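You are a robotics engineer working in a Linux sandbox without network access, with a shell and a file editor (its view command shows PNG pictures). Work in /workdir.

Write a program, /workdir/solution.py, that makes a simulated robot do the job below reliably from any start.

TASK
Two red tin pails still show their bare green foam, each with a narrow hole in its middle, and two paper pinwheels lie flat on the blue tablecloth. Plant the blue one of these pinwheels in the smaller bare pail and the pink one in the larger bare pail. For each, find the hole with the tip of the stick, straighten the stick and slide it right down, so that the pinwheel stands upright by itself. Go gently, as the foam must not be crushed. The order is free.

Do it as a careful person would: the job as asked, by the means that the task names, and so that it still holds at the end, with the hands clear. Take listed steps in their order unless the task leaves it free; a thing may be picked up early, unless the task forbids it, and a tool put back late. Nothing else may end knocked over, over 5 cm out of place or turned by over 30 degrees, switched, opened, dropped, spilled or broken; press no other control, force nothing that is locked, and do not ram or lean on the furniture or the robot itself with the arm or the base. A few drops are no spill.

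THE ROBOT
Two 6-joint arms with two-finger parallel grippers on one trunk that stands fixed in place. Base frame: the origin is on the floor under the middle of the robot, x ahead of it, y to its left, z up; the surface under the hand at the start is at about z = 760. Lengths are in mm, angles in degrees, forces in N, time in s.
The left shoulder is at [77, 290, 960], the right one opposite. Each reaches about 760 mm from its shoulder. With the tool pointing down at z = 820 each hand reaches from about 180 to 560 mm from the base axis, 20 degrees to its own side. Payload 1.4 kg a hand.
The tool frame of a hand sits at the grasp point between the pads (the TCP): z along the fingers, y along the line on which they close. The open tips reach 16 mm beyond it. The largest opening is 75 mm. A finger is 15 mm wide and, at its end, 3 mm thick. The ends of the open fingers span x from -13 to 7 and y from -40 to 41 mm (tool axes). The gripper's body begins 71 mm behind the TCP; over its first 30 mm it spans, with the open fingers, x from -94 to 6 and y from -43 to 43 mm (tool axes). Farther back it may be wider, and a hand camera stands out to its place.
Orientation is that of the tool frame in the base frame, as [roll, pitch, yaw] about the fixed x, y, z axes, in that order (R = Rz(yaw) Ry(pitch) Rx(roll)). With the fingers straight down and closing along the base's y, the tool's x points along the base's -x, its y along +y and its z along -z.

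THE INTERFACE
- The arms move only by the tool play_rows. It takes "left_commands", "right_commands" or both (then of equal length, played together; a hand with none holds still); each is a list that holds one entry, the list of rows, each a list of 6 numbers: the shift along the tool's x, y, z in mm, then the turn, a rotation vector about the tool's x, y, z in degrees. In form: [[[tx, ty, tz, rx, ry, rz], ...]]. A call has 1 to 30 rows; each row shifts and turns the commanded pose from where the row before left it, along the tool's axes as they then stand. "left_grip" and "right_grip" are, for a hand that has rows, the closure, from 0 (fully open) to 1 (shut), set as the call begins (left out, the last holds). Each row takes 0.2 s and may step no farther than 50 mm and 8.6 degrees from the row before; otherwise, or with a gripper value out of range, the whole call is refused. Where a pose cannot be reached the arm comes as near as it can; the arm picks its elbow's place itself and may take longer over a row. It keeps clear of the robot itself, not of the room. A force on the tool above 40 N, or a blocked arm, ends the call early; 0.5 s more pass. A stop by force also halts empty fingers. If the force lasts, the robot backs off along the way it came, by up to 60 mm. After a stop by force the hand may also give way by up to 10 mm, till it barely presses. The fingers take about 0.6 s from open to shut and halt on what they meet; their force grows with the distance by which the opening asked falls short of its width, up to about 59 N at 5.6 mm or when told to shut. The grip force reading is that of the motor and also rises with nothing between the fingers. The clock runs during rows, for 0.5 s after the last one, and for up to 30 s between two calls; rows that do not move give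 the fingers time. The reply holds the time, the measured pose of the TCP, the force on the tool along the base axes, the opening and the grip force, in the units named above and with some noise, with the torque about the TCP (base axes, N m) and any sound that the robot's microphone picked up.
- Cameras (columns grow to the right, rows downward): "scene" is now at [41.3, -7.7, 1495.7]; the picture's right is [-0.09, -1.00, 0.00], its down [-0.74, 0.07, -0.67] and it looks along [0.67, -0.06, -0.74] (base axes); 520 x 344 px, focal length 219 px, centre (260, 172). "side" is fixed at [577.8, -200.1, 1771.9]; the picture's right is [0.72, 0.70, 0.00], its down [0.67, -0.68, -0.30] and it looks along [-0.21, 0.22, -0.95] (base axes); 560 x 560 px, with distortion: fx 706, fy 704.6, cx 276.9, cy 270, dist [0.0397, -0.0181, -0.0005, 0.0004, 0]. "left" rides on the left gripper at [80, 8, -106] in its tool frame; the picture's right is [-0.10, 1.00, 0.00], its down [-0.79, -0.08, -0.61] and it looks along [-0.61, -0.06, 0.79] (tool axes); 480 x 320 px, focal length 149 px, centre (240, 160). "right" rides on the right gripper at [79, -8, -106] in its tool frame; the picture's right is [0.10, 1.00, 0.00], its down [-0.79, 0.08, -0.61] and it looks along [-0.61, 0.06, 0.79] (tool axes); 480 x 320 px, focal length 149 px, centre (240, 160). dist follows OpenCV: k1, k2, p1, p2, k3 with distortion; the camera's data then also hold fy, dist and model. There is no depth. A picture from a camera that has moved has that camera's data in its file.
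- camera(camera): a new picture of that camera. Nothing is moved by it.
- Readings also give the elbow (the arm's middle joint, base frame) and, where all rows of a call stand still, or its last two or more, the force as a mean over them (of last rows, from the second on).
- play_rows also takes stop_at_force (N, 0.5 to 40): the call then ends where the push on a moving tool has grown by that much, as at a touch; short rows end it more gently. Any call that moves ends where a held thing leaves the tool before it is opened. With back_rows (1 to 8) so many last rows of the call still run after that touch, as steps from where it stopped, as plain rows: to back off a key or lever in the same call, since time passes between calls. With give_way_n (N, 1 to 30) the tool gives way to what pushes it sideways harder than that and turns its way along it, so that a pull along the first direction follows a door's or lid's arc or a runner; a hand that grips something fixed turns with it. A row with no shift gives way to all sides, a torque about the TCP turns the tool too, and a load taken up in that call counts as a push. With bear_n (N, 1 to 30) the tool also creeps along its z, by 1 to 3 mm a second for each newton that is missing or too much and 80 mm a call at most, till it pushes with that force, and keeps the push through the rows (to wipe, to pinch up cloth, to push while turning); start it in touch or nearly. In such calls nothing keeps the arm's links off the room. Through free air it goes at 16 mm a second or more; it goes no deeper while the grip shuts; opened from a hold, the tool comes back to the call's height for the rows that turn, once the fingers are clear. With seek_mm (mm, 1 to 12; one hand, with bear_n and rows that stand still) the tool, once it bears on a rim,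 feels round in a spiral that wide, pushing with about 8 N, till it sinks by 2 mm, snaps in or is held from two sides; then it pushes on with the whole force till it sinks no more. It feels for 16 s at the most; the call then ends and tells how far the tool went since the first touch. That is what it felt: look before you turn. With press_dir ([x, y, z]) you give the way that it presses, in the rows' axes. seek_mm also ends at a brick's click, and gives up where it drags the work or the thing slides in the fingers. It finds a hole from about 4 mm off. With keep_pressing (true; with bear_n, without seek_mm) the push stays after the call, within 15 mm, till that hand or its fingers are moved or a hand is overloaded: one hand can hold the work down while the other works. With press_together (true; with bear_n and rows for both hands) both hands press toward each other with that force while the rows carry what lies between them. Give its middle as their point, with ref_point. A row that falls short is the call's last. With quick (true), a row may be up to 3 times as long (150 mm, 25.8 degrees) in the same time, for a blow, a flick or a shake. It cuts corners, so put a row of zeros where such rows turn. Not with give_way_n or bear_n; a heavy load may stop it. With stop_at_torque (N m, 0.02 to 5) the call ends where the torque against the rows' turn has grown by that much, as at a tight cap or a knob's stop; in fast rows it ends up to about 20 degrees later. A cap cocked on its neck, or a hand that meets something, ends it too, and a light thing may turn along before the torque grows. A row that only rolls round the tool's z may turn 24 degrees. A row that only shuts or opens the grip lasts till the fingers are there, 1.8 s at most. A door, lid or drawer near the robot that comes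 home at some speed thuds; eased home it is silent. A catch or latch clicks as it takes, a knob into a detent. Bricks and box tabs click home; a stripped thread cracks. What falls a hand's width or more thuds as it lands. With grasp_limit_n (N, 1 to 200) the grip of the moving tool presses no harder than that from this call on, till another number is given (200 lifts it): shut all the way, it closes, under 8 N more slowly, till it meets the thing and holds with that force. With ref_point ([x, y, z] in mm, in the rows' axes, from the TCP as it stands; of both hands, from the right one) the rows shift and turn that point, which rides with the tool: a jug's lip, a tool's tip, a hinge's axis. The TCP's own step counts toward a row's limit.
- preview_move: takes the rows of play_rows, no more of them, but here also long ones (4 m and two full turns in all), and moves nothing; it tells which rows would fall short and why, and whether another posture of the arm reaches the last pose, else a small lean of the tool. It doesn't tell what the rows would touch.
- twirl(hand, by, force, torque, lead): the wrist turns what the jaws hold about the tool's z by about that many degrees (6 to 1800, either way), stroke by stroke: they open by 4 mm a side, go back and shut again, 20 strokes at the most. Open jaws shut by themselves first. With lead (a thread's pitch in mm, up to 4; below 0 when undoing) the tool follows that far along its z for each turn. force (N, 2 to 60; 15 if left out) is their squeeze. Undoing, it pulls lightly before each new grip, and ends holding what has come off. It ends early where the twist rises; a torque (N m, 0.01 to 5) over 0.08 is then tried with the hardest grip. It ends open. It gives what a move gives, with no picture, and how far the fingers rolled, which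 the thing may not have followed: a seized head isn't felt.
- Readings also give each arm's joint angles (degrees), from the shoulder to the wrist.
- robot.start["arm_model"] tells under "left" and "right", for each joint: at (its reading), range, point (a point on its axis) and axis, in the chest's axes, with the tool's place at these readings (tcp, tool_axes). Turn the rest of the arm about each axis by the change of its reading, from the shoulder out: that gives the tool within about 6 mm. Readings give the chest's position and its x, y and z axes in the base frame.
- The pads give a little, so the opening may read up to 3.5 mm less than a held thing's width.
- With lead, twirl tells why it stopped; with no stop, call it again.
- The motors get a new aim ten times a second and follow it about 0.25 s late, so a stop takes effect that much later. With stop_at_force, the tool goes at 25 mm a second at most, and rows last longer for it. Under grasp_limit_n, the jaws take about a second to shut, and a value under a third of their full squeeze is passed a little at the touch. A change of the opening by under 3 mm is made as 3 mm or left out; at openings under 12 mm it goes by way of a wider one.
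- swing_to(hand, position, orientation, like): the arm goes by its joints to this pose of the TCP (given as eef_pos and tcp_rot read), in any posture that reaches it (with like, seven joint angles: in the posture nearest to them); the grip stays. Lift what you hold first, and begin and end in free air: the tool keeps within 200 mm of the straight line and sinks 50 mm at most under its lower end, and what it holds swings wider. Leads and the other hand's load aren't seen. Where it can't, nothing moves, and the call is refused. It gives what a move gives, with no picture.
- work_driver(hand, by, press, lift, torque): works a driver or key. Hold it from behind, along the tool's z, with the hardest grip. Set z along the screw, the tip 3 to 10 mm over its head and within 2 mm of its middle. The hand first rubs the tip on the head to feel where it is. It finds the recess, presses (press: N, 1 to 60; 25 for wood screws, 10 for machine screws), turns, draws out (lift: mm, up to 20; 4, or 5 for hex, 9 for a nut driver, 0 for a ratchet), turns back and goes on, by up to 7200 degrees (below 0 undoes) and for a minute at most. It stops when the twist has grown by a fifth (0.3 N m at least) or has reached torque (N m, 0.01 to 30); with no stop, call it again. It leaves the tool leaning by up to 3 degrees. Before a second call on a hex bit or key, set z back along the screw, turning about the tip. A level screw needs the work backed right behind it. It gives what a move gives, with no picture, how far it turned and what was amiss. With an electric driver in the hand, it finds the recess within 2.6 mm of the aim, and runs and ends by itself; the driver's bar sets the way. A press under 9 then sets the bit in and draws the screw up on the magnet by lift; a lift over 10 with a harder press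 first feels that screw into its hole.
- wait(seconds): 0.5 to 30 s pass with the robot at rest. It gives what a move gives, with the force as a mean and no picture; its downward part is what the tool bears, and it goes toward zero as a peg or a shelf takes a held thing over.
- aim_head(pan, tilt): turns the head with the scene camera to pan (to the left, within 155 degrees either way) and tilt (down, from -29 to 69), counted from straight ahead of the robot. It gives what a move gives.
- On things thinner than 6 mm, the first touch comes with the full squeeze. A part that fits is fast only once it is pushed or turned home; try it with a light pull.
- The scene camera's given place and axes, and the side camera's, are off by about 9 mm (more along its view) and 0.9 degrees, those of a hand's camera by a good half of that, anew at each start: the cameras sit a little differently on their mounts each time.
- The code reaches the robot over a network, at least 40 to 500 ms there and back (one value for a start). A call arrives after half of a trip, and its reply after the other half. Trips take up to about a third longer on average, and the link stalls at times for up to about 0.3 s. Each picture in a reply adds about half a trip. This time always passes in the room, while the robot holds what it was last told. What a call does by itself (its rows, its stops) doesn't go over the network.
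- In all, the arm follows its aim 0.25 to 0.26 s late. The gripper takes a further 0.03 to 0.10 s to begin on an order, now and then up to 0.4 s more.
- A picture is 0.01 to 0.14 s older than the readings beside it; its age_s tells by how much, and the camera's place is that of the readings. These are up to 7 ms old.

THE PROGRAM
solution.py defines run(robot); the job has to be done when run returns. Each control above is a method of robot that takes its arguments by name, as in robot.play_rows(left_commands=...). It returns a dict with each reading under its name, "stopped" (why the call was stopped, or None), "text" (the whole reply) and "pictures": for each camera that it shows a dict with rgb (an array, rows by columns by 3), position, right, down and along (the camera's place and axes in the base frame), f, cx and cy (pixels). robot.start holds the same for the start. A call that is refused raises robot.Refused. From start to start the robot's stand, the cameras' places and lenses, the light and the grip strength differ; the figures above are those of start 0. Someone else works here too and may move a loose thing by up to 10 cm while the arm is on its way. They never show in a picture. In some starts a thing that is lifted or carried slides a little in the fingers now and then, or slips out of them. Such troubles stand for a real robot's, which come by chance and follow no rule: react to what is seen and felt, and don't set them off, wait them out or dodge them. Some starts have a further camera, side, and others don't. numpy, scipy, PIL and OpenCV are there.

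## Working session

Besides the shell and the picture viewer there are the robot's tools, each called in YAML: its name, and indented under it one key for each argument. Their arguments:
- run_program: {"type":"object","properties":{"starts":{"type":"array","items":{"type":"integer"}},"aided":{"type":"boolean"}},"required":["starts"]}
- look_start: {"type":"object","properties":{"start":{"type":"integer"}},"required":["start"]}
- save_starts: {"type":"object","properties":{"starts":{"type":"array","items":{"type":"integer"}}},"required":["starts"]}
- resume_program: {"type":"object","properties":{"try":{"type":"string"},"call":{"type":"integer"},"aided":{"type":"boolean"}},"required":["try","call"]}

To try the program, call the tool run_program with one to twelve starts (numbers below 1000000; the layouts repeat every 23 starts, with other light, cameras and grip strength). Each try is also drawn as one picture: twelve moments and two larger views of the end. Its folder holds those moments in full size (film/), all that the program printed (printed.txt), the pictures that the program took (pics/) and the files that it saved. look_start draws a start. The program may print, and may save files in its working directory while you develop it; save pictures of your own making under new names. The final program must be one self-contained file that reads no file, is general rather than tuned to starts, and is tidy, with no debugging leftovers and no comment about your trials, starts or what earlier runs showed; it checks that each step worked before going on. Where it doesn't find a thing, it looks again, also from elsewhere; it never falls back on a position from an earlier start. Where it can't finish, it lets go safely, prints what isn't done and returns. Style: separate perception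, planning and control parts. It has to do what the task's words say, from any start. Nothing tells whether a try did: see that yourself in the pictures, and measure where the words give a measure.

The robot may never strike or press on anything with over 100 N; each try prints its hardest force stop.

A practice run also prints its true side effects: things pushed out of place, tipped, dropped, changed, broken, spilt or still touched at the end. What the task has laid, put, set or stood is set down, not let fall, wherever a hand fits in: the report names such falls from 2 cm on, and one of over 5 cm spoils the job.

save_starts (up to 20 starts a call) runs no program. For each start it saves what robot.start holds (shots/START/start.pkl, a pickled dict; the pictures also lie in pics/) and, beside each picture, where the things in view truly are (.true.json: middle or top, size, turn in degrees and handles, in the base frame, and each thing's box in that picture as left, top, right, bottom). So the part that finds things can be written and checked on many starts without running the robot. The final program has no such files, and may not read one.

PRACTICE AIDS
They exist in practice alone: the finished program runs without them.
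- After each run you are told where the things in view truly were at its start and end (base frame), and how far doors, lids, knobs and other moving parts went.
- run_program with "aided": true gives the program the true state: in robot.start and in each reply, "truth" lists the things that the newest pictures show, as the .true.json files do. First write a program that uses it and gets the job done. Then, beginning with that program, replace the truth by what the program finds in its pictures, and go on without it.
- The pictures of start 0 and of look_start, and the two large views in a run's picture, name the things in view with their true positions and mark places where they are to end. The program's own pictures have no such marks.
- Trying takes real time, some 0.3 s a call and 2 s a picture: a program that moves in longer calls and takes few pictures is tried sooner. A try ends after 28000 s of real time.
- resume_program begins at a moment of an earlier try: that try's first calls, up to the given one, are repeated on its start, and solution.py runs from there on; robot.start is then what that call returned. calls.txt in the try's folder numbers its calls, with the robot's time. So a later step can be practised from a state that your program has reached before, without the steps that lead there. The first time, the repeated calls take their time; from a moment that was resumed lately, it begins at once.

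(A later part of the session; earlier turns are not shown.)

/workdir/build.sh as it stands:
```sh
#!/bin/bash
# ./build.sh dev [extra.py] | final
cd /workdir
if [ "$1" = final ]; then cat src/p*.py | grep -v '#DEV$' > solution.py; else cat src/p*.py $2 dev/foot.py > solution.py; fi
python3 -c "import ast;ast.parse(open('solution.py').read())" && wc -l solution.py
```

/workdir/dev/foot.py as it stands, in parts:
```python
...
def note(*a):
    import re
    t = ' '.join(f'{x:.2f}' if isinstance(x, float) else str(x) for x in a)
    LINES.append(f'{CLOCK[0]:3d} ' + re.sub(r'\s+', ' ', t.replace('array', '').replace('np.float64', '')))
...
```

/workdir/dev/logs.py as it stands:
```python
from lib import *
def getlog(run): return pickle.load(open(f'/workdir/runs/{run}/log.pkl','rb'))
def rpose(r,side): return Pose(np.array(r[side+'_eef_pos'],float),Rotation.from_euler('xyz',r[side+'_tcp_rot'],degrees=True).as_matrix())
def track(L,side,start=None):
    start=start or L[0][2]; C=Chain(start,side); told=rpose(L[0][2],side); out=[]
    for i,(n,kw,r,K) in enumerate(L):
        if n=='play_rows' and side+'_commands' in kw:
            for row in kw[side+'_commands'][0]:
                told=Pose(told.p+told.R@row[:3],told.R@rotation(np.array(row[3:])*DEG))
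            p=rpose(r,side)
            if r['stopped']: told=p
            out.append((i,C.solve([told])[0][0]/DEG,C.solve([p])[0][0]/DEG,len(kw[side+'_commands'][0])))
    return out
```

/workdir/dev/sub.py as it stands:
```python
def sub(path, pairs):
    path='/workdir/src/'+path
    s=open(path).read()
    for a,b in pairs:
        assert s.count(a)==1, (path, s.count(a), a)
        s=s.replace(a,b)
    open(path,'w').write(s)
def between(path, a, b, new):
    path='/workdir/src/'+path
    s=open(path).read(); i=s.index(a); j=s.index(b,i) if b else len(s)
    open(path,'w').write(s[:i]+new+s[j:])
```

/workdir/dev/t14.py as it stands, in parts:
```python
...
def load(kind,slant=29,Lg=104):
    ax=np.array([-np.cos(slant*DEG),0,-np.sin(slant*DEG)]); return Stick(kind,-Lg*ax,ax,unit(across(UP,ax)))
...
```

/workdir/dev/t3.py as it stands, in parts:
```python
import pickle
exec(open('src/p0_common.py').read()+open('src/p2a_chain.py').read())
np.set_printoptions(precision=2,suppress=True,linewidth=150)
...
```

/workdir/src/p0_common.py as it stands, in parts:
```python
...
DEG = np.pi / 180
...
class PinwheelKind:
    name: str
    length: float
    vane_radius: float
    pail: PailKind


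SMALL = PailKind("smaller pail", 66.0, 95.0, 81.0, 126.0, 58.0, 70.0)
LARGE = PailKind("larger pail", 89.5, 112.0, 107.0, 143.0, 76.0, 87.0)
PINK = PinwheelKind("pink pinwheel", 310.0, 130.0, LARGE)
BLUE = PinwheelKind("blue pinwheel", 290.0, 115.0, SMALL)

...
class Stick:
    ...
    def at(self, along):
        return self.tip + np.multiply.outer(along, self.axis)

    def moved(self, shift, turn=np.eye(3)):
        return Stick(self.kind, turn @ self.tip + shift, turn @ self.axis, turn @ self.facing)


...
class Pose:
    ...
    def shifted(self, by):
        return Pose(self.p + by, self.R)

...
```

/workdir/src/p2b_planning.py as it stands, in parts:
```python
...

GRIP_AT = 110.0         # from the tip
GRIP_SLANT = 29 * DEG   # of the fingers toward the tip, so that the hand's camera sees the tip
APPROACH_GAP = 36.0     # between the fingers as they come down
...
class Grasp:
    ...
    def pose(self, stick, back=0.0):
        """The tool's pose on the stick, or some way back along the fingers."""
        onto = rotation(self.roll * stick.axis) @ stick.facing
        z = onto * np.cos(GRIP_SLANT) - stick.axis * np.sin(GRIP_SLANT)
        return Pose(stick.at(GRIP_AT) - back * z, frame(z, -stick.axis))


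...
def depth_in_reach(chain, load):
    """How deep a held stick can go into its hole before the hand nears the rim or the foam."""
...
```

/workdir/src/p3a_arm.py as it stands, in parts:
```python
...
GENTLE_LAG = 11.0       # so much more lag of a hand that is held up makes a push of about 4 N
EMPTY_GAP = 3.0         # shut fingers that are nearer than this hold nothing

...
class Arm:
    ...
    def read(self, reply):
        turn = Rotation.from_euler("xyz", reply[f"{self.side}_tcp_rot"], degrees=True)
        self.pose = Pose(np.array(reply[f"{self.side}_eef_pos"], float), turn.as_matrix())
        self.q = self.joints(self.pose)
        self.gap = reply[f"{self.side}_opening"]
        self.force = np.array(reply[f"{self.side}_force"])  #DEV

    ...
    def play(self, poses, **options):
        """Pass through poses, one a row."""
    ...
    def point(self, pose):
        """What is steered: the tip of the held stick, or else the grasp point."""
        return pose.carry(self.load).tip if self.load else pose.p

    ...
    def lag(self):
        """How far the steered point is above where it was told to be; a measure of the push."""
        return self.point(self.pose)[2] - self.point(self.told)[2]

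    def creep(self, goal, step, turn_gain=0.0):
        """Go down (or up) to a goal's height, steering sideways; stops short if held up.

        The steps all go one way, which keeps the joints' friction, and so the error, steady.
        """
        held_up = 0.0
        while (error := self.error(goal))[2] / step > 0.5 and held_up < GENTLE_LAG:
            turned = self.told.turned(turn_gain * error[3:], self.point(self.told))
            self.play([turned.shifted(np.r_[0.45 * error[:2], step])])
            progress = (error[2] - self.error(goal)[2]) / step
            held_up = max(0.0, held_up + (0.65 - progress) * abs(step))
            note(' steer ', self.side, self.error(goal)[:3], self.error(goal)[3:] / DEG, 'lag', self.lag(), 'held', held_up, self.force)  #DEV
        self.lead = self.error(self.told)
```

run_program:
  starts: [4,5,6,7,8,9,10,11]
  aided: true

```text
start 4: the program ran to its end; ended at 693 s after 485 calls; force stops 0; side effects: none; picture: runs/023_start4/film.png
truly, at the start (base frame, mm): small blue pinwheel middle [482.0, -240.0, 793.0], turned 5.0 degrees; medium pink pinwheel middle [535.0, 251.0, 797.0], turned -172.0 degrees; right small pinwheel vanes middle [493.0, -372.0, 790.0], turned to 7.3 degrees (shut 0.0, open 360.0); floral foam block middle [630.0, 90.0, 818.0], turned -88.0 degrees; medium tin pail middle [630.0, 90.0, 831.0], turned -90.0 degrees; left medium pinwheel vanes middle [515.0, 392.0, 793.0], turned to 9.2 degrees (shut 0.0, open 360.0)
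truly, at the end (base frame, mm): small blue pinwheel middle [643.0, -178.0, 930.0], turned 86.0 degrees; medium pink pinwheel middle [629.0, 88.0, 940.0], turned 86.0 degrees
truly, parts that move: right small pinwheel vanes turns from 0 (shut) to 360 (open) degrees: 7.3 at the start, 7.3 to 19 on the way, 18.7 at the end; left medium pinwheel vanes turns from 0 (shut) to 360 (open) degrees: 9.2 at the start, 7 to 17.8 on the way, 17.8 at the end; left medium pail handle turns from 0 (shut) to 276 (open) degrees: -0 at the start, -0 to -0 on the way, -0 at the end; right small pail handle turns from 0 (shut) to 266 (open) degrees: -0 at the start, -0 to -0 on the way, -0 at the end
 95 TROUBLE the pink pinwheel doesn't go right down
211 TROUBLE the blue pinwheel doesn't go right down
353 DONE pink pinwheel True T [ -0.5 0.4 -87. ] [ 0.6 -0.1] m[628. 88. 872.] 0
482 DONE blue pinwheel True T [ 1. -0.6 -70. ] [-0. -0.1] m[ 642. -177. 855.] 0

start 5: the program ran to its end; ended at 320 s after 233 calls; force stops 0; side effects: none; picture: runs/023_start5/film.png
truly, at the start (base frame, mm): small blue pinwheel middle [432.0, -240.0, 793.0], turned 5.0 degrees; medium pink pinwheel middle [485.0, 251.0, 797.0], turned -172.0 degrees; right small pinwheel vanes middle [443.0, -372.0, 790.0], turned to 7.3 degrees (shut 0.0, open 360.0); floral foam block middle [580.0, 90.0, 818.0], turned -88.0 degrees; medium tin pail middle [580.0, 90.0, 831.0], turned -90.0 degrees; left medium pinwheel vanes middle [465.0, 392.0, 793.0], turned to 9.2 degrees (shut 0.0, open 360.0); left medium pail handle middle [628.0, 90.0, 828.0], turned to -0.0 degrees (shut 0.0, open 276.0); side plate middle [480.0, -740.0, 770.0], turned -90.0 degrees
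truly, at the end (base frame, mm): small blue pinwheel middle [601.0, -172.0, 930.0], turned 124.0 degrees; small right foam hole top [600.0, -173.0, 785.0], turned -91.0 degrees; medium pink pinwheel middle [583.0, 88.0, 940.0], turned 55.0 degrees; side plate middle [480.0, -740.0, 770.0], turned -90.0 degrees
truly, parts that move: right small pinwheel vanes turns from 0 (shut) to 360 (open) degrees: 7.3 at the start, 7.3 to 19 on the way, 19 at the end; left medium pinwheel vanes turns from 0 (shut) to 360 (open) degrees: 9.2 at the start, 9.2 to 11.5 on the way, 10.3 at the end; left medium pail handle turns from 0 (shut) to 276 (open) degrees: -0 at the start, -0 to -0 on the way, -0 at the end; right small pail handle turns from 0 (shut) to 266 (open) degrees: -0 at the start, -0 to -0 on the way, -0 at the end
104 DONE pink pinwheel True T [ 1.3 0.5 -87. ] [-0.1 -0.2] m[582. 88. 872.] 0
230 DONE blue pinwheel True T [ -1.2 -1. -70. ] [0.9 0.8] m[ 600. -173. 855.] 0

start 6: the program ran to its end; ended at 333 s after 191 calls; force stops 0; side effects: none; picture: runs/023_start6/film.png
truly, at the start (base frame, mm): small blue pinwheel middle [382.0, -240.0, 793.0], turned 5.0 degrees; medium pink pinwheel middle [435.0, 251.0, 797.0], turned -172.0 degrees; medium left foam hole top [530.0, 90.0, 785.0], turned -88.0 degrees; right small pinwheel vanes middle [393.0, -372.0, 790.0], turned to 7.3 degrees (shut 0.0, open 360.0); floral foam block middle [530.0, 90.0, 818.0], turned -88.0 degrees; medium tin pail middle [530.0, 90.0, 831.0], turned -90.0 degrees; left medium pail handle middle [578.0, 90.0, 828.0], turned to -0.0 degrees (shut 0.0, open 276.0); left medium pinwheel vanes middle [415.0, 392.0, 793.0], turned to 9.2 degrees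 (shut 0.0, open 360.0); side plate middle [430.0, -740.0, 770.0], turned -90.0 degrees; floral foam block middle [550.0, -175.0, 810.0], turned -90.0 degrees
truly, at the end (base frame, mm): small blue pinwheel middle [551.0, -173.0, 930.0], turned 137.0 degrees; medium pink pinwheel middle [539.0, 87.0, 940.0], turned 48.0 degrees; right small pinwheel vanes middle [571.0, -151.0, 1059.0], turned to 12.8 degrees (shut 0.0, open 360.0); side plate middle [430.0, -740.0, 770.0], turned -90.0 degrees; side plate middle [430.0, 740.0, 770.0], turned -90.0 degrees; floral foam block middle [549.0, -175.0, 810.0], turned -88.0 degrees; small tin pail middle [550.0, -175.0, 823.0], turned -90.0 degrees
truly, parts that move: right small pinwheel vanes turns from 0 (shut) to 360 (open) degrees: 7.3 at the start, 7.3 to 12.8 on the way, 12.8 at the end; left medium pail handle turns from 0 (shut) to 276 (open) degrees: -0 at the start, -0 to -0 on the way, -0 at the end; left medium pinwheel vanes turns from 0 (shut) to 360 (open) degrees: 9.2 at the start, 9.2 to 13.4 on the way, 12.6 at the end; right small pail handle turns from 0 (shut) to 266 (open) degrees: -0 at the start, -0 to -0 on the way, -0 at the end
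100 DONE pink pinwheel True T [ -0.7 -0.6 -87. ] [ 0.6 -0.1] m[538. 88. 872.] 0
188 DONE blue pinwheel True T [ 0.2 -0.3 -70. ] [0.7 0.9] m[ 549. -175. 855.] 0

start 7: the program ran to its end; ended at 320 s after 209 calls; force stops 0; side effects: none; picture: runs/023_start7/film.png
truly, at the start (base frame, mm): small blue pinwheel middle [482.0, -240.0, 793.0], turned 5.0 degrees; medium pink pinwheel middle [535.0, 251.0, 797.0], turned -172.0 degrees; right small pinwheel vanes middle [493.0, -372.0, 790.0], turned to 7.3 degrees (shut 0.0, open 360.0); floral foam block middle [630.0, 90.0, 818.0], turned -88.0 degrees; medium tin pail middle [630.0, 90.0, 831.0], turned -90.0 degrees
truly, at the end (base frame, mm): small blue pinwheel middle [650.0, -174.0, 930.0], turned 95.0 degrees; medium pink pinwheel middle [632.0, 91.0, 940.0], turned 75.0 degrees
truly, parts that move: right small pinwheel vanes turns from 0 (shut) to 360 (open) degrees: 7.3 at the start, 7.3 to 14.6 on the way, 14.6 at the end; left medium pinwheel vanes turns from 0 (shut) to 360 (open) degrees: 9.2 at the start, 9.2 to 13.2 on the way, 12.7 at the end; left medium pail handle turns from 0 (shut) to 276 (open) degrees: -0 at the start, -0 to -0 on the way, -0 at the end; right small pail handle turns from 0 (shut) to 266 (open) degrees: -0 at the start, -0 to -0 on the way, -0 at the end
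104 DONE pink pinwheel True T [ 0.7 0.2 -87. ] [ 0.5 -0.4] m[630. 92. 872.] 0
205 DONE blue pinwheel True T [ -0.4 -0. -70. ] [0.6 0. ] m[ 649. -174. 855.] 0

start 8: the program ran to its end; ended at 1746 s after 933 calls; force stops 0; side effects: none; picture: runs/023_start8/film.png
truly, at the start (base frame, mm): small blue pinwheel middle [432.0, -240.0, 793.0], turned 5.0 degrees; medium pink pinwheel middle [485.0, 251.0, 797.0], turned -172.0 degrees; right small pinwheel vanes middle [443.0, -372.0, 790.0], turned to 7.3 degrees (shut 0.0, open 360.0); floral foam block middle [580.0, 90.0, 818.0], turned -88.0 degrees; medium tin pail middle [580.0, 90.0, 831.0], turned -90.0 degrees; left medium pail handle middle [628.0, 90.0, 828.0], turned to -0.0 degrees (shut 0.0, open 276.0); left medium pinwheel vanes middle [465.0, 392.0, 793.0], turned to 9.2 degrees (shut 0.0, open 360.0); side plate middle [480.0, -740.0, 770.0], turned -90.0 degrees
truly, at the end (base frame, mm): small blue pinwheel middle [601.0, -170.0, 930.0], turned 130.0 degrees; medium pink pinwheel middle [431.0, 321.0, 797.0], turned -173.0 degrees; left medium pinwheel vanes middle [415.0, 463.0, 793.0], turned to 24.7 degrees (shut 0.0, open 360.0); side plate middle [480.0, -740.0, 770.0], turned -90.0 degrees
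truly, parts that move: right small pinwheel vanes turns from 0 (shut) to 360 (open) degrees: 7.3 at the start, 7.3 to 8.7 on the way, 8.7 at the end; left medium pail handle turns from 0 (shut) to 276 (open) degrees: -0 at the start, -0 to -0 on the way, -0 at the end; left medium pinwheel vanes turns from 0 (shut) to 360 (open) degrees: 9.2 at the start, 9.2 to 26.3 on the way, 24.7 at the end; right small pail handle turns from 0 (shut) to 266 (open) degrees: -0 at the start, -0 to -0 on the way, -0 at the end
Not done: the pink pinwheel isn't known to stand in the larger pail: the pink pinwheel has slid in the fingers.
l True T [ -0.3 1.3 -70. ] [ 0.1 -0.1] m[ 601. -171. 855.] 0
252 TROUBLE the pink pinwheel has slid in the fingers
324 TROUBLE the pink pinwheel has slid in the fingers
395 TROUBLE the pink pinwheel has slid in the fingers
465 TROUBLE the pink pinwheel has slid in the fingers
539 TROUBLE the pink pinwheel has slid in the fingers
612 TROUBLE the pink pinwheel has slid in the fingers
685 TROUBLE the pink pinwheel has slid in the fingers
757 TROUBLE the pink pinwheel has slid in the fingers
831 TROUBLE the pink pinwheel has slid in the fingers
907 TROUBLE the pink pinwheel has slid in the fingers

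start 9: the program ran to its end; ended at 315 s after 254 calls; force stops 0; side effects: none; picture: runs/023_start9/film.png
truly, at the start (base frame, mm): small blue pinwheel middle [382.0, -240.0, 793.0], turned 5.0 degrees; medium pink pinwheel middle [435.0, 251.0, 797.0], turned -172.0 degrees; medium left foam hole top [530.0, 90.0, 785.0], turned -88.0 degrees; floral foam block middle [530.0, 90.0, 818.0], turned -88.0 degrees; right small pinwheel vanes middle [393.0, -372.0, 790.0], turned to 7.3 degrees (shut 0.0, open 360.0); medium tin pail middle [530.0, 90.0, 831.0], turned -90.0 degrees; floral foam block middle [550.0, -175.0, 810.0], turned -90.0 degrees; small tin pail middle [550.0, -175.0, 823.0], turned -90.0 degrees; right small pail handle middle [591.0, -175.0, 827.0], turned to -0.0 degrees (shut 0.0, open 266.0); left medium pail handle middle [578.0, 90.0, 828.0], turned to -0.0 degrees (shut 0.0, open 276.0); left medium pinwheel vanes middle [415.0, 392.0, 793.0], turned to 9.2 degrees (shut 0.0, open 360.0)
truly, at the end (base frame, mm): small blue pinwheel middle [553.0, -171.0, 930.0], turned 114.0 degrees; medium pink pinwheel middle [531.0, 89.0, 940.0], turned 53.0 degrees; medium left foam hole top [530.0, 90.0, 785.0], turned -87.0 degrees; side plate middle [430.0, -740.0, 770.0], turned -90.0 degrees; right small pinwheel vanes middle [579.0, -159.0, 1059.0], turned to 13.8 degrees (shut 0.0, open 360.0); side plate middle [430.0, 740.0, 770.0], turned -90.0 degrees; small tin pail middle [550.0, -175.0, 823.0], turned -90.0 degrees; floral foam block middle [552.0, -171.0, 810.0], turned -90.0 degrees
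truly, parts that move: right small pinwheel vanes turns from 0 (shut) to 360 (open) degrees: 7.3 at the start, 7.3 to 13.8 on the way, 13.8 at the end; right small pail handle turns from 0 (shut) to 266 (open) degrees: -0 at the start, -0 to -0 on the way, -0 at the end; left medium pail handle turns from 0 (shut) to 276 (open) degrees: -0 at the start, -0 to -0 on the way, -0 at the end; left medium pinwheel vanes turns from 0 (shut) to 360 (open) degrees: 9.2 at the start, 8.4 to 9.2 on the way, 8.5 at the end
 94 DONE pink pinwheel True T [ -0.5 -0.4 -87. ] [ 0.6 -0.2] m[530. 90. 872.] 0
251 DONE blue pinwheel True T [ -0.1 -1.2 -70. ] [0.4 0.5] m[ 552. -171. 855.] 0

start 10: the program ran to its end; ended at 286 s after 209 calls; force stops 0; side effects: none; picture: runs/023_start10/film.png
truly, at the start (base frame, mm): small blue pinwheel middle [482.0, -240.0, 793.0], turned 5.0 degrees; medium pink pinwheel middle [535.0, 251.0, 797.0], turned -172.0 degrees; medium left foam hole top [630.0, 90.0, 785.0], turned -88.0 degrees; right small pinwheel vanes middle [493.0, -372.0, 790.0], turned to 7.3 degrees (shut 0.0, open 360.0); floral foam block middle [630.0, 90.0, 818.0], turned -88.0 degrees; medium tin pail middle [630.0, 90.0, 831.0], turned -90.0 degrees
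truly, at the end (base frame, mm): small blue pinwheel middle [652.0, -174.0, 930.0], turned 137.0 degrees; medium pink pinwheel middle [634.0, 91.0, 940.0], turned 76.0 degrees; medium left foam hole top [633.0, 91.0, 785.0], turned -89.0 degrees
truly, parts that move: right small pinwheel vanes turns from 0 (shut) to 360 (open) degrees: 7.3 at the start, 4 to 7.4 on the way, 4.2 at the end; left medium pinwheel vanes turns from 0 (shut) to 360 (open) degrees: 9.2 at the start, 9.2 to 18.9 on the way, 9.8 at the end; left medium pail handle turns from 0 (shut) to 276 (open) degrees: -0 at the start, -0 to -0 on the way, -0 at the end; right small pail handle turns from 0 (shut) to 266 (open) degrees: -0 at the start, -0 to -0 on the way, -0 at the end
107 DONE pink pinwheel True T [ -0.2 1.5 -87. ] [ 0.5 -0.5] m[633. 91. 872.] 0
206 DONE blue pinwheel True T [ 0.3 -0.4 -70. ] [0.7 0.9] m[ 650. -176. 855.] 0

start 11: the program ran to its end; ended at 274 s after 200 calls; force stops 0; side effects: none; picture: runs/023_start11/film.png
truly, at the start (base frame, mm): small blue pinwheel middle [432.0, -240.0, 793.0], turned 5.0 degrees; medium pink pinwheel middle [485.0, 251.0, 797.0], turned -172.0 degrees; right small pinwheel vanes middle [443.0, -372.0, 790.0], turned to 7.3 degrees (shut 0.0, open 360.0); floral foam block middle [580.0, 90.0, 818.0], turned -88.0 degrees; medium tin pail middle [580.0, 90.0, 831.0], turned -90.0 degrees; left medium pinwheel vanes middle [465.0, 392.0, 793.0], turned to 9.2 degrees (shut 0.0, open 360.0); left medium pail handle middle [628.0, 90.0, 828.0], turned to -0.0 degrees (shut 0.0, open 276.0); side plate middle [480.0, -740.0, 770.0], turned -90.0 degrees
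truly, at the end (base frame, mm): small blue pinwheel middle [599.0, -173.0, 930.0], turned 142.0 degrees; medium pink pinwheel middle [581.0, 89.0, 940.0], turned 81.0 degrees
truly, parts that move: right small pinwheel vanes turns from 0 (shut) to 360 (open) degrees: 7.3 at the start, 5.2 to 10 on the way, 10 at the end; left medium pinwheel vanes turns from 0 (shut) to 360 (open) degrees: 9.2 at the start, 8.2 to 9.2 on the way, 8.3 at the end; left medium pail handle turns from 0 (shut) to 276 (open) degrees: -0 at the start, -0 to -0 on the way, -0 at the end; right small pail handle turns from 0 (shut) to 266 (open) degrees: -0 at the start, -0 to -0 on the way, -0 at the end
105 DONE pink pinwheel True T [ -0.5 0.4 -87. ] [ 0.6 -0.2] m[580. 89. 872.] 0
197 DONE blue pinwheel True T [ -0.1 0. -70. ] [0.4 0.4] m[ 598. -174. 855.] 0
```

```bash
cd /workdir && grep -E 'LOAD|shut|TROUBLE|grasp|stick|foam' runs/023_start8/notes.txt | cut -c1-120 | head -48; echo; awk '$1>=66 && $1<=96' runs/023_start4/notes.txt | grep -v ' two ' | cut -c1-130
```

```text
  4 grasp Grasp(side='left', roll=(-0.3141592653589793), cost=(135.12779815334932))
  7 stick [-17.2 -6.24 0. ] 0.76
 10 stick [5.93 3.27 0. ] 0.94
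 13 stick [-0.77 -1.27 0. ] 0.98
 29 shut 6.60 [-2.2 0.63 4.83]
 30 LOAD L 103.2 s 30.4 g [-0. 0. 0.] gap 6.6 | TL 94.6 s 28.4 g [-1. 1.2 1.8]
 32 LOAD L 103.2 s 30.4 g [0. 0. 0.] gap 6.6 | TL 94.7 s 28.4 g [-0.6 0.9 1.1]
 34 LOAD L 103.3 s 30.4 g [-0. 0. -0.] gap 6.6 | TL 94.0 s 28.4 g [-0.5 1.6 0.8]
 37 LOAD L 103.3 s 30.3 g [ 0. -0. -0.] gap 6.6 | TL 93.6 s 25.3 g [-0. 0.5 -0. ]
 38 foam [-29.49 7.82 0. ] -40.00 [ 7.45 1.63 103.67 21.43 62.97 -19.3 ]
 40 LOAD L 103.3 s 30.3 g [ 0. 0. -0.] gap 6.6 | TL 93.5 s 24.9 g [-0.5 -1. 1.2]
 41 foam [0.65 3.28 0. ] -50.00 [ 0.92 1.85 100.85 28.94 49.86 -32.07]
 51 TROUBLE the pink pinwheel has slid in the fingers
 77 grasp Grasp(side='right', roll=(0.0), cost=(113.85309096596639))
 80 stick [-25.04 15.08 0. ] 0.85
 84 stick [ 2.28 -2.49 0. ] 0.95
 87 stick [-0.36 2.47 0. ] 0.99
 96 shut 5.50 [ 0.55 1.16 -5.92]
 97 LOAD L 107.6 s 29.5 g [-0. -0. 0.] gap 5.5 | TL 96.7 s 29.3 g [ 3.2 -0.1 -5.8]
 99 LOAD L 107.6 s 29.5 g [-0. -0. 0.] gap 5.5 | TL 98.4 s 29.3 g [ 3.2 0.2 -5.8]
101 LOAD L 107.6 s 29.5 g [-0. -0. 0.] gap 5.5 | TL 98.5 s 29.2 g [ 3.1 -0. -5.5]
104 LOAD L 107.6 s 29.5 g [-0. -0. 0.] gap 5.5 | TL 98.7 s 27.9 g [ 3.9 2. -7.4]
105 foam [-4.66 7.4 0. ] 40.00 [ -9.01 5.97 100.17 25.48 49.19 -29.04]
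205 grasp Grasp(side='left', roll=(0.0), cost=(117.26213771626169))
208 stick [-14.66 -36.25 0. ] 0.96
208 grasp Grasp(side='left', roll=(0.0), cost=(117.26213771626169))
211 stick [2.19 5.29 0. ] 0.93
213 stick [-0.05 0.3 0. ] 0.97
230 shut 5.90 [-2.37 -2.34 -0.27]
231 LOAD L 104.1 s 30.0 g [-0. -0. 0.] gap 5.9 | TL 92.0 s 28.7 g [ 0.9 1.5 -1.7]
233 LOAD L 104.1 s 30.0 g [-0. -0. 0.] gap 5.9 | TL 93.5 s 28.7 g [ 1.2 1.2 -2.2]
235 LOAD L 104.2 s 30.0 g [-0. -0. 0.] gap 5.9 | TL 93.2 s 28.7 g [ 0.9 2.1 -1.8]
238 LOAD L 104.3 s 30.0 g [-0. 0. 0.] gap 5.9 | TL 92.5 s 25.0 g [ 1.8 0.7 -3.9]
239 foam [-31.28 10.2 0. ] -50.00 [ 1.4 9.78 93.3 29.13 49.84 -30.93]
241 LOAD L 104.3 s 30.0 g [-0. -0. 0.] gap 5.9 | TL 92.6 s 25.0 g [ 1.4 -1.7 -2.9]
242 foam [0.93 1.29 0. ] -50.00 [ 0.08 3.05 100.13 29.03 48.62 -32.3 ]
252 TROUBLE the pink pinwheel has slid in the fingers
277 grasp Grasp(side='left', roll=(0.0), cost=(117.25830812077155))
280 stick [-18.05 -7.16 0. ] 0.76
283 stick [4.48 3.51 0. ] 0.94
286 stick [-0.59 -1.2 0. ] 0.98
302 shut 5.90 [-1.76 -1.13 -0.69]
303 LOAD L 103.8 s 30.1 g [ 0. -0. -0.] gap 5.9 | TL 92.2 s 28.9 g [ 1.3 1.5 -2.3]
305 LOAD L 103.7 s 30.2 g [ 0. -0. -0.] gap 5.9 | TL 91.4 s 29.0 g [ 1. 1.7 -1.8]
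307 LOAD L 103.8 s 30.1 g [ 0. -0. -0.] gap 5.9 | TL 92.4 s 28.9 g [ 1.5 2.5 -2.8]
310 LOAD L 103.8 s 30.1 g [ 0. -0. -0.] gap 5.9 | TL 92.8 s 25.5 g [ 2. -0.5 -4.1]
311 foam [-30.74 9.2 0. ] -50.00 [ 1.55 9.7 93.56 29.08 50.46 -30.73]
313 LOAD L 103.8 s 30.1 g [ 0. 0. -0.] gap 5.9 | TL 91.7 s 25.4 g [ 1.4 -1.5 -2.9]

 66  steer left [ 0.37 0.29 -13.25] [-0.58 -0.61 0.04] lag 5.31 held 0.00 [-1.2 1.1 1.8]
 67  steer left [ 0.17 -0.01 -10.15] [-0.58 -0.61 0.04] lag 5.21 held 0.00 [1.3 0.1 1.8]
 68  steer left [ 0.44 -0.38 -6.28] [-0.62 -0.7 0.04] lag 4.33 held 0.00 [-2. 0.8 1.5]
 69  steer left [ 0.1 -0.04 -4.16] [-0.54 -0.62 0.03] lag 5.21 held 0.00 [-7.4 1.8 0.3]
 70  steer left [ 0.54 -0.05 -1.78] [-0.62 -0.7 -0.06] lag 5.83 held 0.00 [-4.1 0.2 0.7]
 71  steer left [-0.23 0.99 0.35] [-0.58 -0.61 0.04] lag 6.71 held 0.00 [-1.1 0.4 2.8]
 73 sight [-1.52 0.85 8.06] [ 6.43 -2.32] T [-0.5 0.5 6.8] [ 5.4 -2. ] m[630. 90. 872.] 0
 74  steer left [-0.21 -0.67 -4.18] [-0.6 -0.83 0.03] lag 7.34 held 0.00 [-0.2 -0.5 1.5]
 75  steer left [ 0.46 -0.23 0.2 ] [-0.64 -0.92 0.03] lag 5.96 held 0.00 [-1.9 0.9 1.8]
 76 press [-2.02 0.59 -0.14] lag 6.72 [1.9 1.3 2.1]
 77 press [-1.92 0.38 -2.12] lag 6.94 [ 0.6 -0.1 1.3]
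 78 press [-1.84 0.34 -4.04] lag 7.22 [-0.5 0.4 2.1]
 79 press [-1.76 0.22 -7.22] lag 6.24 [0.8 0.1 1.7]
 79 ENTER True [-1.76 0.22 -7.22]
 80  steer left [ -2.95 -0.02 -71.44] [-1.65 -4.76 -0.1 ] lag 1.39 held 0.00 [ 1.6 -0.6 1.3]
 81  steer left [ -1.61 -0.21 -64.15] [-1.2 -3.43 -0.18] lag -2.40 held 0.00 [ 5.4 -1.9 1.7]
 82  steer left [ 0.88 0.41 -57.79] [-1.02 -2.86 -0.08] lag -5.26 held 0.00 [ 6.3 -1.7 -0.3]
 83  steer left [ 2.47 -0.49 -50.95] [-0.8 -2.41 -0.18] lag -8.60 held 0.00 [ 5. -1.5 -0.3]
 84  steer left [ 2.21 -0.18 -49.22] [-0.55 -1.97 0.11] lag -6.82 held 0.55 [ 4.4 -0.5 -0.7]
 85  steer left [ 1.34 0.44 -47.58] [-0.32 -1.2 0.02] lag -4.97 held 1.18 [ 6.4 -1.9 0.6]
 86  steer left [ 1.56 -0.07 -45.46] [-0.32 -0.88 0.04] lag -3.58 held 1.34 [ 2.8 -0.3 0.2]
 87  steer left [ -0.12 0.44 -45.15] [ 0.02 -0.04 0.04] lag -0.39 held 3.30 [0.3 0.2 0.5]
 88  steer left [ -1.13 0.41 -45.15] [ 0.11 0.35 -0.05] lag 3.11 held 5.58 [ 0.6 -0.6 2.1]
 89  steer left [ -1.55 0.85 -44.96] [ 0.19 0.53 -0.05] lag 6.41 held 7.66 [ 0.7 -0.7 3.7]
 90  steer left [ -1.55 1.53 -44.77] [0.29 0.71 0.14] lag 9.72 held 9.74 [-1.8 0.3 2.9]
 91  steer left [ -2.44 1.56 -44.58] [0.42 0.87 0.14] lag 13.03 held 11.83 [-0.9 1.1 3.3]
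 92 SLIDE 87.00 42.42 13.03 [-0.9 1.1 3.3] T [ 0.2 -1.1 -43.9] [-1.6 0.8] m[632. 87. 872.] 0
 93  steer left [-2.52 1. 56.82] [0.45 0.86 0.13] lag 8.63 held 2.65 [-1.7 1. 0.3]
 94  steer left [-2.42 1.2 56.62] [0.45 0.86 0.13] lag 3.83 held 5.70 [-1.1 0.2 -0.7]
 95  steer left [ 5.22 -1.69 63.11] [-0.33 -1.41 0.21] lag -7.65 held 15.43 [-0.8 0.3 -1.9]
 95 TROUBLE the pink pinwheel doesn't go right down
```

```bash
cd /workdir && cat > dev/summ2.py <<'EOF'
import sys,re,glob
for f in sorted(sum((glob.glob(f'/workdir/runs/{a}*/notes.txt') for a in sys.argv[1:]),[])):
    out=[]; two=None; n=0; first=None; lean=''
    for l in open(f):
        w=l.split()
        if len(w)<2: continue
        if w[1]=='shut': first=None; n=0; two=None
        if w[1]=='LOAD' and first is None: first=f'L{float(w[3]):.0f}'
        if w[1]=='two': m=re.search(r'\] L (\S+) s (\S+)',l); two=f'{float(m[1]):.0f}/{float(m[2]):.0f}'
        if w[1]=='lean': lean='%.0f'%(sum(float(x)**2 for x in re.findall(r'-?\d+\.\d*',l)[:2])**.5)
        if w[1]=='ENTER': n+=1
        if w[1]=='SLIDE': out.append(f'[{first}>{two} n{n} l{lean} {float(w[2]):.0f}/{float(w[3]):.0f}]')
        if w[1]=='DONE': out.append(w[2]+('' if w[4]=='True' else '?'))
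        if w[1] in('TROUBLE','CRASH'): out.append(f'<{w[0]} {first}>{two} '+' '.join(x for x in w[2:] if x not in('the','pinwheel'))[:40]+'>')
    print(f.split('/')[-2],' '.join(out)[:420])
EOF
python3 dev/summ2.py 022 023; python3 - <<'EOF'
import re,glob,numpy as np
for f in sorted(glob.glob('/workdir/runs/023*/notes.txt')):
    v=np.array([[float(m[1]),float(m[2].split()[-1])] for l in open(f) if (m:=re.search(r'lag (\S+) held 0.00 \[(.*)\]',l))])
    print(f[-18:-10],len(v),np.percentile(v[:,0],[5,50,95,100]).round(1),np.percentile(v[:,1],[0,5,50,95,100]).round(1))
EOF
cd dev; python3 - <<'EOF'
from t14 import *
for k in (PINK,BLUE):
  for s in (31,29,25,20,15,10,5): print(k.name,s,[int(depth_in_reach(C['left'],load(k,s,l))) for l in (85,90,95,100,105,110,115,120)])
EOF
```

```text
022_start0 [L108>104/22 n1 l 87/87] pink [L108>104/29 n1 l 70/70] blue
022_start1 [L106>105/30 n1 l 87/88] pink [L105>97/28 n1 l 70/69] blue
022_start2 [L107>101/28 n1 l 81/82] pink [L105>98/27 n2 l 70/71] blue
022_start3 [L106>99/25 n1 l 83/83] pink <103 L106>99/25 blue isn't where it was> <110 L106>99/25 blue isn't where it was> <117 L106>99/25 blue isn't where it was> <124 L106>99/25 blue isn't where it was> <131 L106>99/25 blue isn't where it was> <138 L106>99/25 blue isn't where it was> [L106>104/26 n1 l 70/69] blue? <234 L106>104/26 blue isn't seen to stand> <241 L106>104/26 there is no room to take blue> <243 L106>104/26 there 
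023_start10 [L106>108/17 n1 l6 87/87] pink [L108>109/20 n1 l6 70/69] blue
023_start11 [L106>104/29 n1 l6 87/87] pink [L111>104/30 n1 l6 70/68] blue
023_start4 [L107>102/19 n1 l6 87/42] <95 L107>102/19 pink doesn't go right down> [L108>104/28 n1 l6 70/49] <211 L108>104/28 blue doesn't go right down> [L106>100/29 n1 l6 81/81] pink [L110>108/28 n2 l6 70/71] blue
023_start5 [L109>112/29 n1 l6 87/85] pink [L109>102/29 n2 l6 70/71] blue
023_start6 [L102>100/28 n1 l6 84/86] pink [L104>100/27 n1 l6 70/69] blue
023_start7 [L106>102/30 n1 l5 86/87] pink [L108>100/29 n1 l6 70/70] blue
023_start8 <51 L103>93/25 pink has slid in fingers> [L108>99/28 n2 l6 70/70] blue <252 L104>91/26 pink has slid in fingers> <324 L104>91/26 pink has slid in fingers> <395 L105>92/26 pink has slid in fingers> <465 L105>92/26 pink has slid in fingers> <539 L104>92/26 pink has slid in fingers> <612 L104>91/26 pink has slid in fingers> <685 L104>91/26 pink has slid in fingers> <757 L104>91/26 pink has slid in fingers> <831 L104>91/
023_start9 [L107>100/28 n1 l6 79/80] pink [L108>107/27 n3 l6 70/70] blue
_start10 38 [-3.3  6.4  8.3  8.5] [-0.6 -0.   1.6  2.8  3.5]
_start11 45 [-3.7  3.5  6.7  7.8] [-0.5  0.   1.4  3.   3.4]
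3_start4 67 [-9.3  3.6 10.1 37.7] [-0.9 -0.3  1.5  2.9  4.6]
3_start5 54 [-2.8  5.7  7.9  8. ] [-3.5 -0.2  1.5  2.5  3.3]
3_start6 48 [-2.1  5.1  6.4  6.6] [-0.3  0.2  1.6  2.6  3.1]
3_start7 37 [-8.7 -1.4  7.   7.3] [-2.2 -0.7  1.3  2.7  3.1]
3_start8 30 [-7.1  3.7  6.1  6.3] [-1.7 -0.8  1.2  2.2  2.5]
3_start9 61 [-3.5  4.6  6.3  7.1] [-0.5  0.1  1.7  3.3  3.6]
pink pinwheel 31 [69, 74, 79, 84, 87, 87, 87, 87]
pink pinwheel 29 [69, 74, 79, 84, 87, 87, 87, 87]
pink pinwheel 25 [70, 75, 80, 85, 87, 87, 87, 87]
pink pinwheel 20 [70, 75, 80, 85, 87, 87, 87, 87]
pink pinwheel 15 [69, 74, 79, 84, 87, 87, 87, 87]
pink pinwheel 10 [0, 0, 0, 0, 3, 8, 13, 18]
pink pinwheel 5 [0, 0, 0, 0, 0, 0, 0, 0]
blue pinwheel 31 [69, 70, 70, 70, 70, 70, 70, 70]
blue pinwheel 29 [69, 70, 70, 70, 70, 70, 70, 70]
blue pinwheel 25 [70, 70, 70, 70, 70, 70, 70, 70]
blue pinwheel 20 [70, 70, 70, 70, 70, 70, 70, 70]
blue pinwheel 15 [68, 70, 70, 70, 70, 70, 70, 70]
blue pinwheel 10 [61, 66, 70, 70, 70, 70, 70, 70]
blue pinwheel 5 [54, 59, 64, 69, 70, 70, 70, 70]
```

```bash
cd /workdir/dev && python3 - <<'EOF'
from sub import *
between('p3a_arm.py','    def creep(',None,'''    def creep(self, goal, step, turn_gain=0.0):
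        """Go down (or up) to a goal's height, steering sideways; stops short if held up.

        The steps all go one way, which keeps the joints' friction, and so the error, steady.
        """
        for _ in range(int(abs(self.error(goal)[2] / step) + 15)):
            error = self.error(goal)
            if error[2] / step < 0.5 or -np.sign(step) * self.force[2] > FORCE_LIMIT:
                break
            turned = self.told.turned(turn_gain * error[3:], self.point(self.told))
            self.play([turned.shifted(np.r_[0.45 * error[:2], step])])
            note(' steer ', self.side, self.error(goal)[:3], self.error(goal)[3:] / DEG, 'lag', self.lag(), self.force)  #DEV
        self.lead = self.error(self.told)


''')
sub('p3a_arm.py',[('_force"])  #DEV','_force"])'),('EMPTY_GAP = 3.0','FORCE_LIMIT = 8.5       # N as read, of which some 2 N are friction in the joints\nEMPTY_GAP = 3.0')])
sub('p0_common.py',[('''    vane_radius: float
    pail''','''    vane_radius: float
    grip_at: float      # how far from its tip the stick is taken
    pail'''),('130.0, LARGE','130.0, 117.0, LARGE'),('115.0, SMALL','115.0, 110.0, SMALL'),
('''    def moved(self''','''    @property
    def grip(self):
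        return self.at(self.kind.grip_at)

    def moved(self''')])
sub('p2b_planning.py',[('GRIP_AT = 110.0         # from the tip\n',''),('stick.at(GRIP_AT)','stick.grip')])
s=open('../src/p3b_job.py').read().replace('.at(GRIP_AT)','.grip'); open('../src/p3b_job.py','w').write(s)
EOF
cd .. && ./build.sh dev && rm -rf runs/0{03,04,05,06,07,08,10,11,12,13,14,15,17,18,19,20,21}_*
```

```text
1526 solution.py
```

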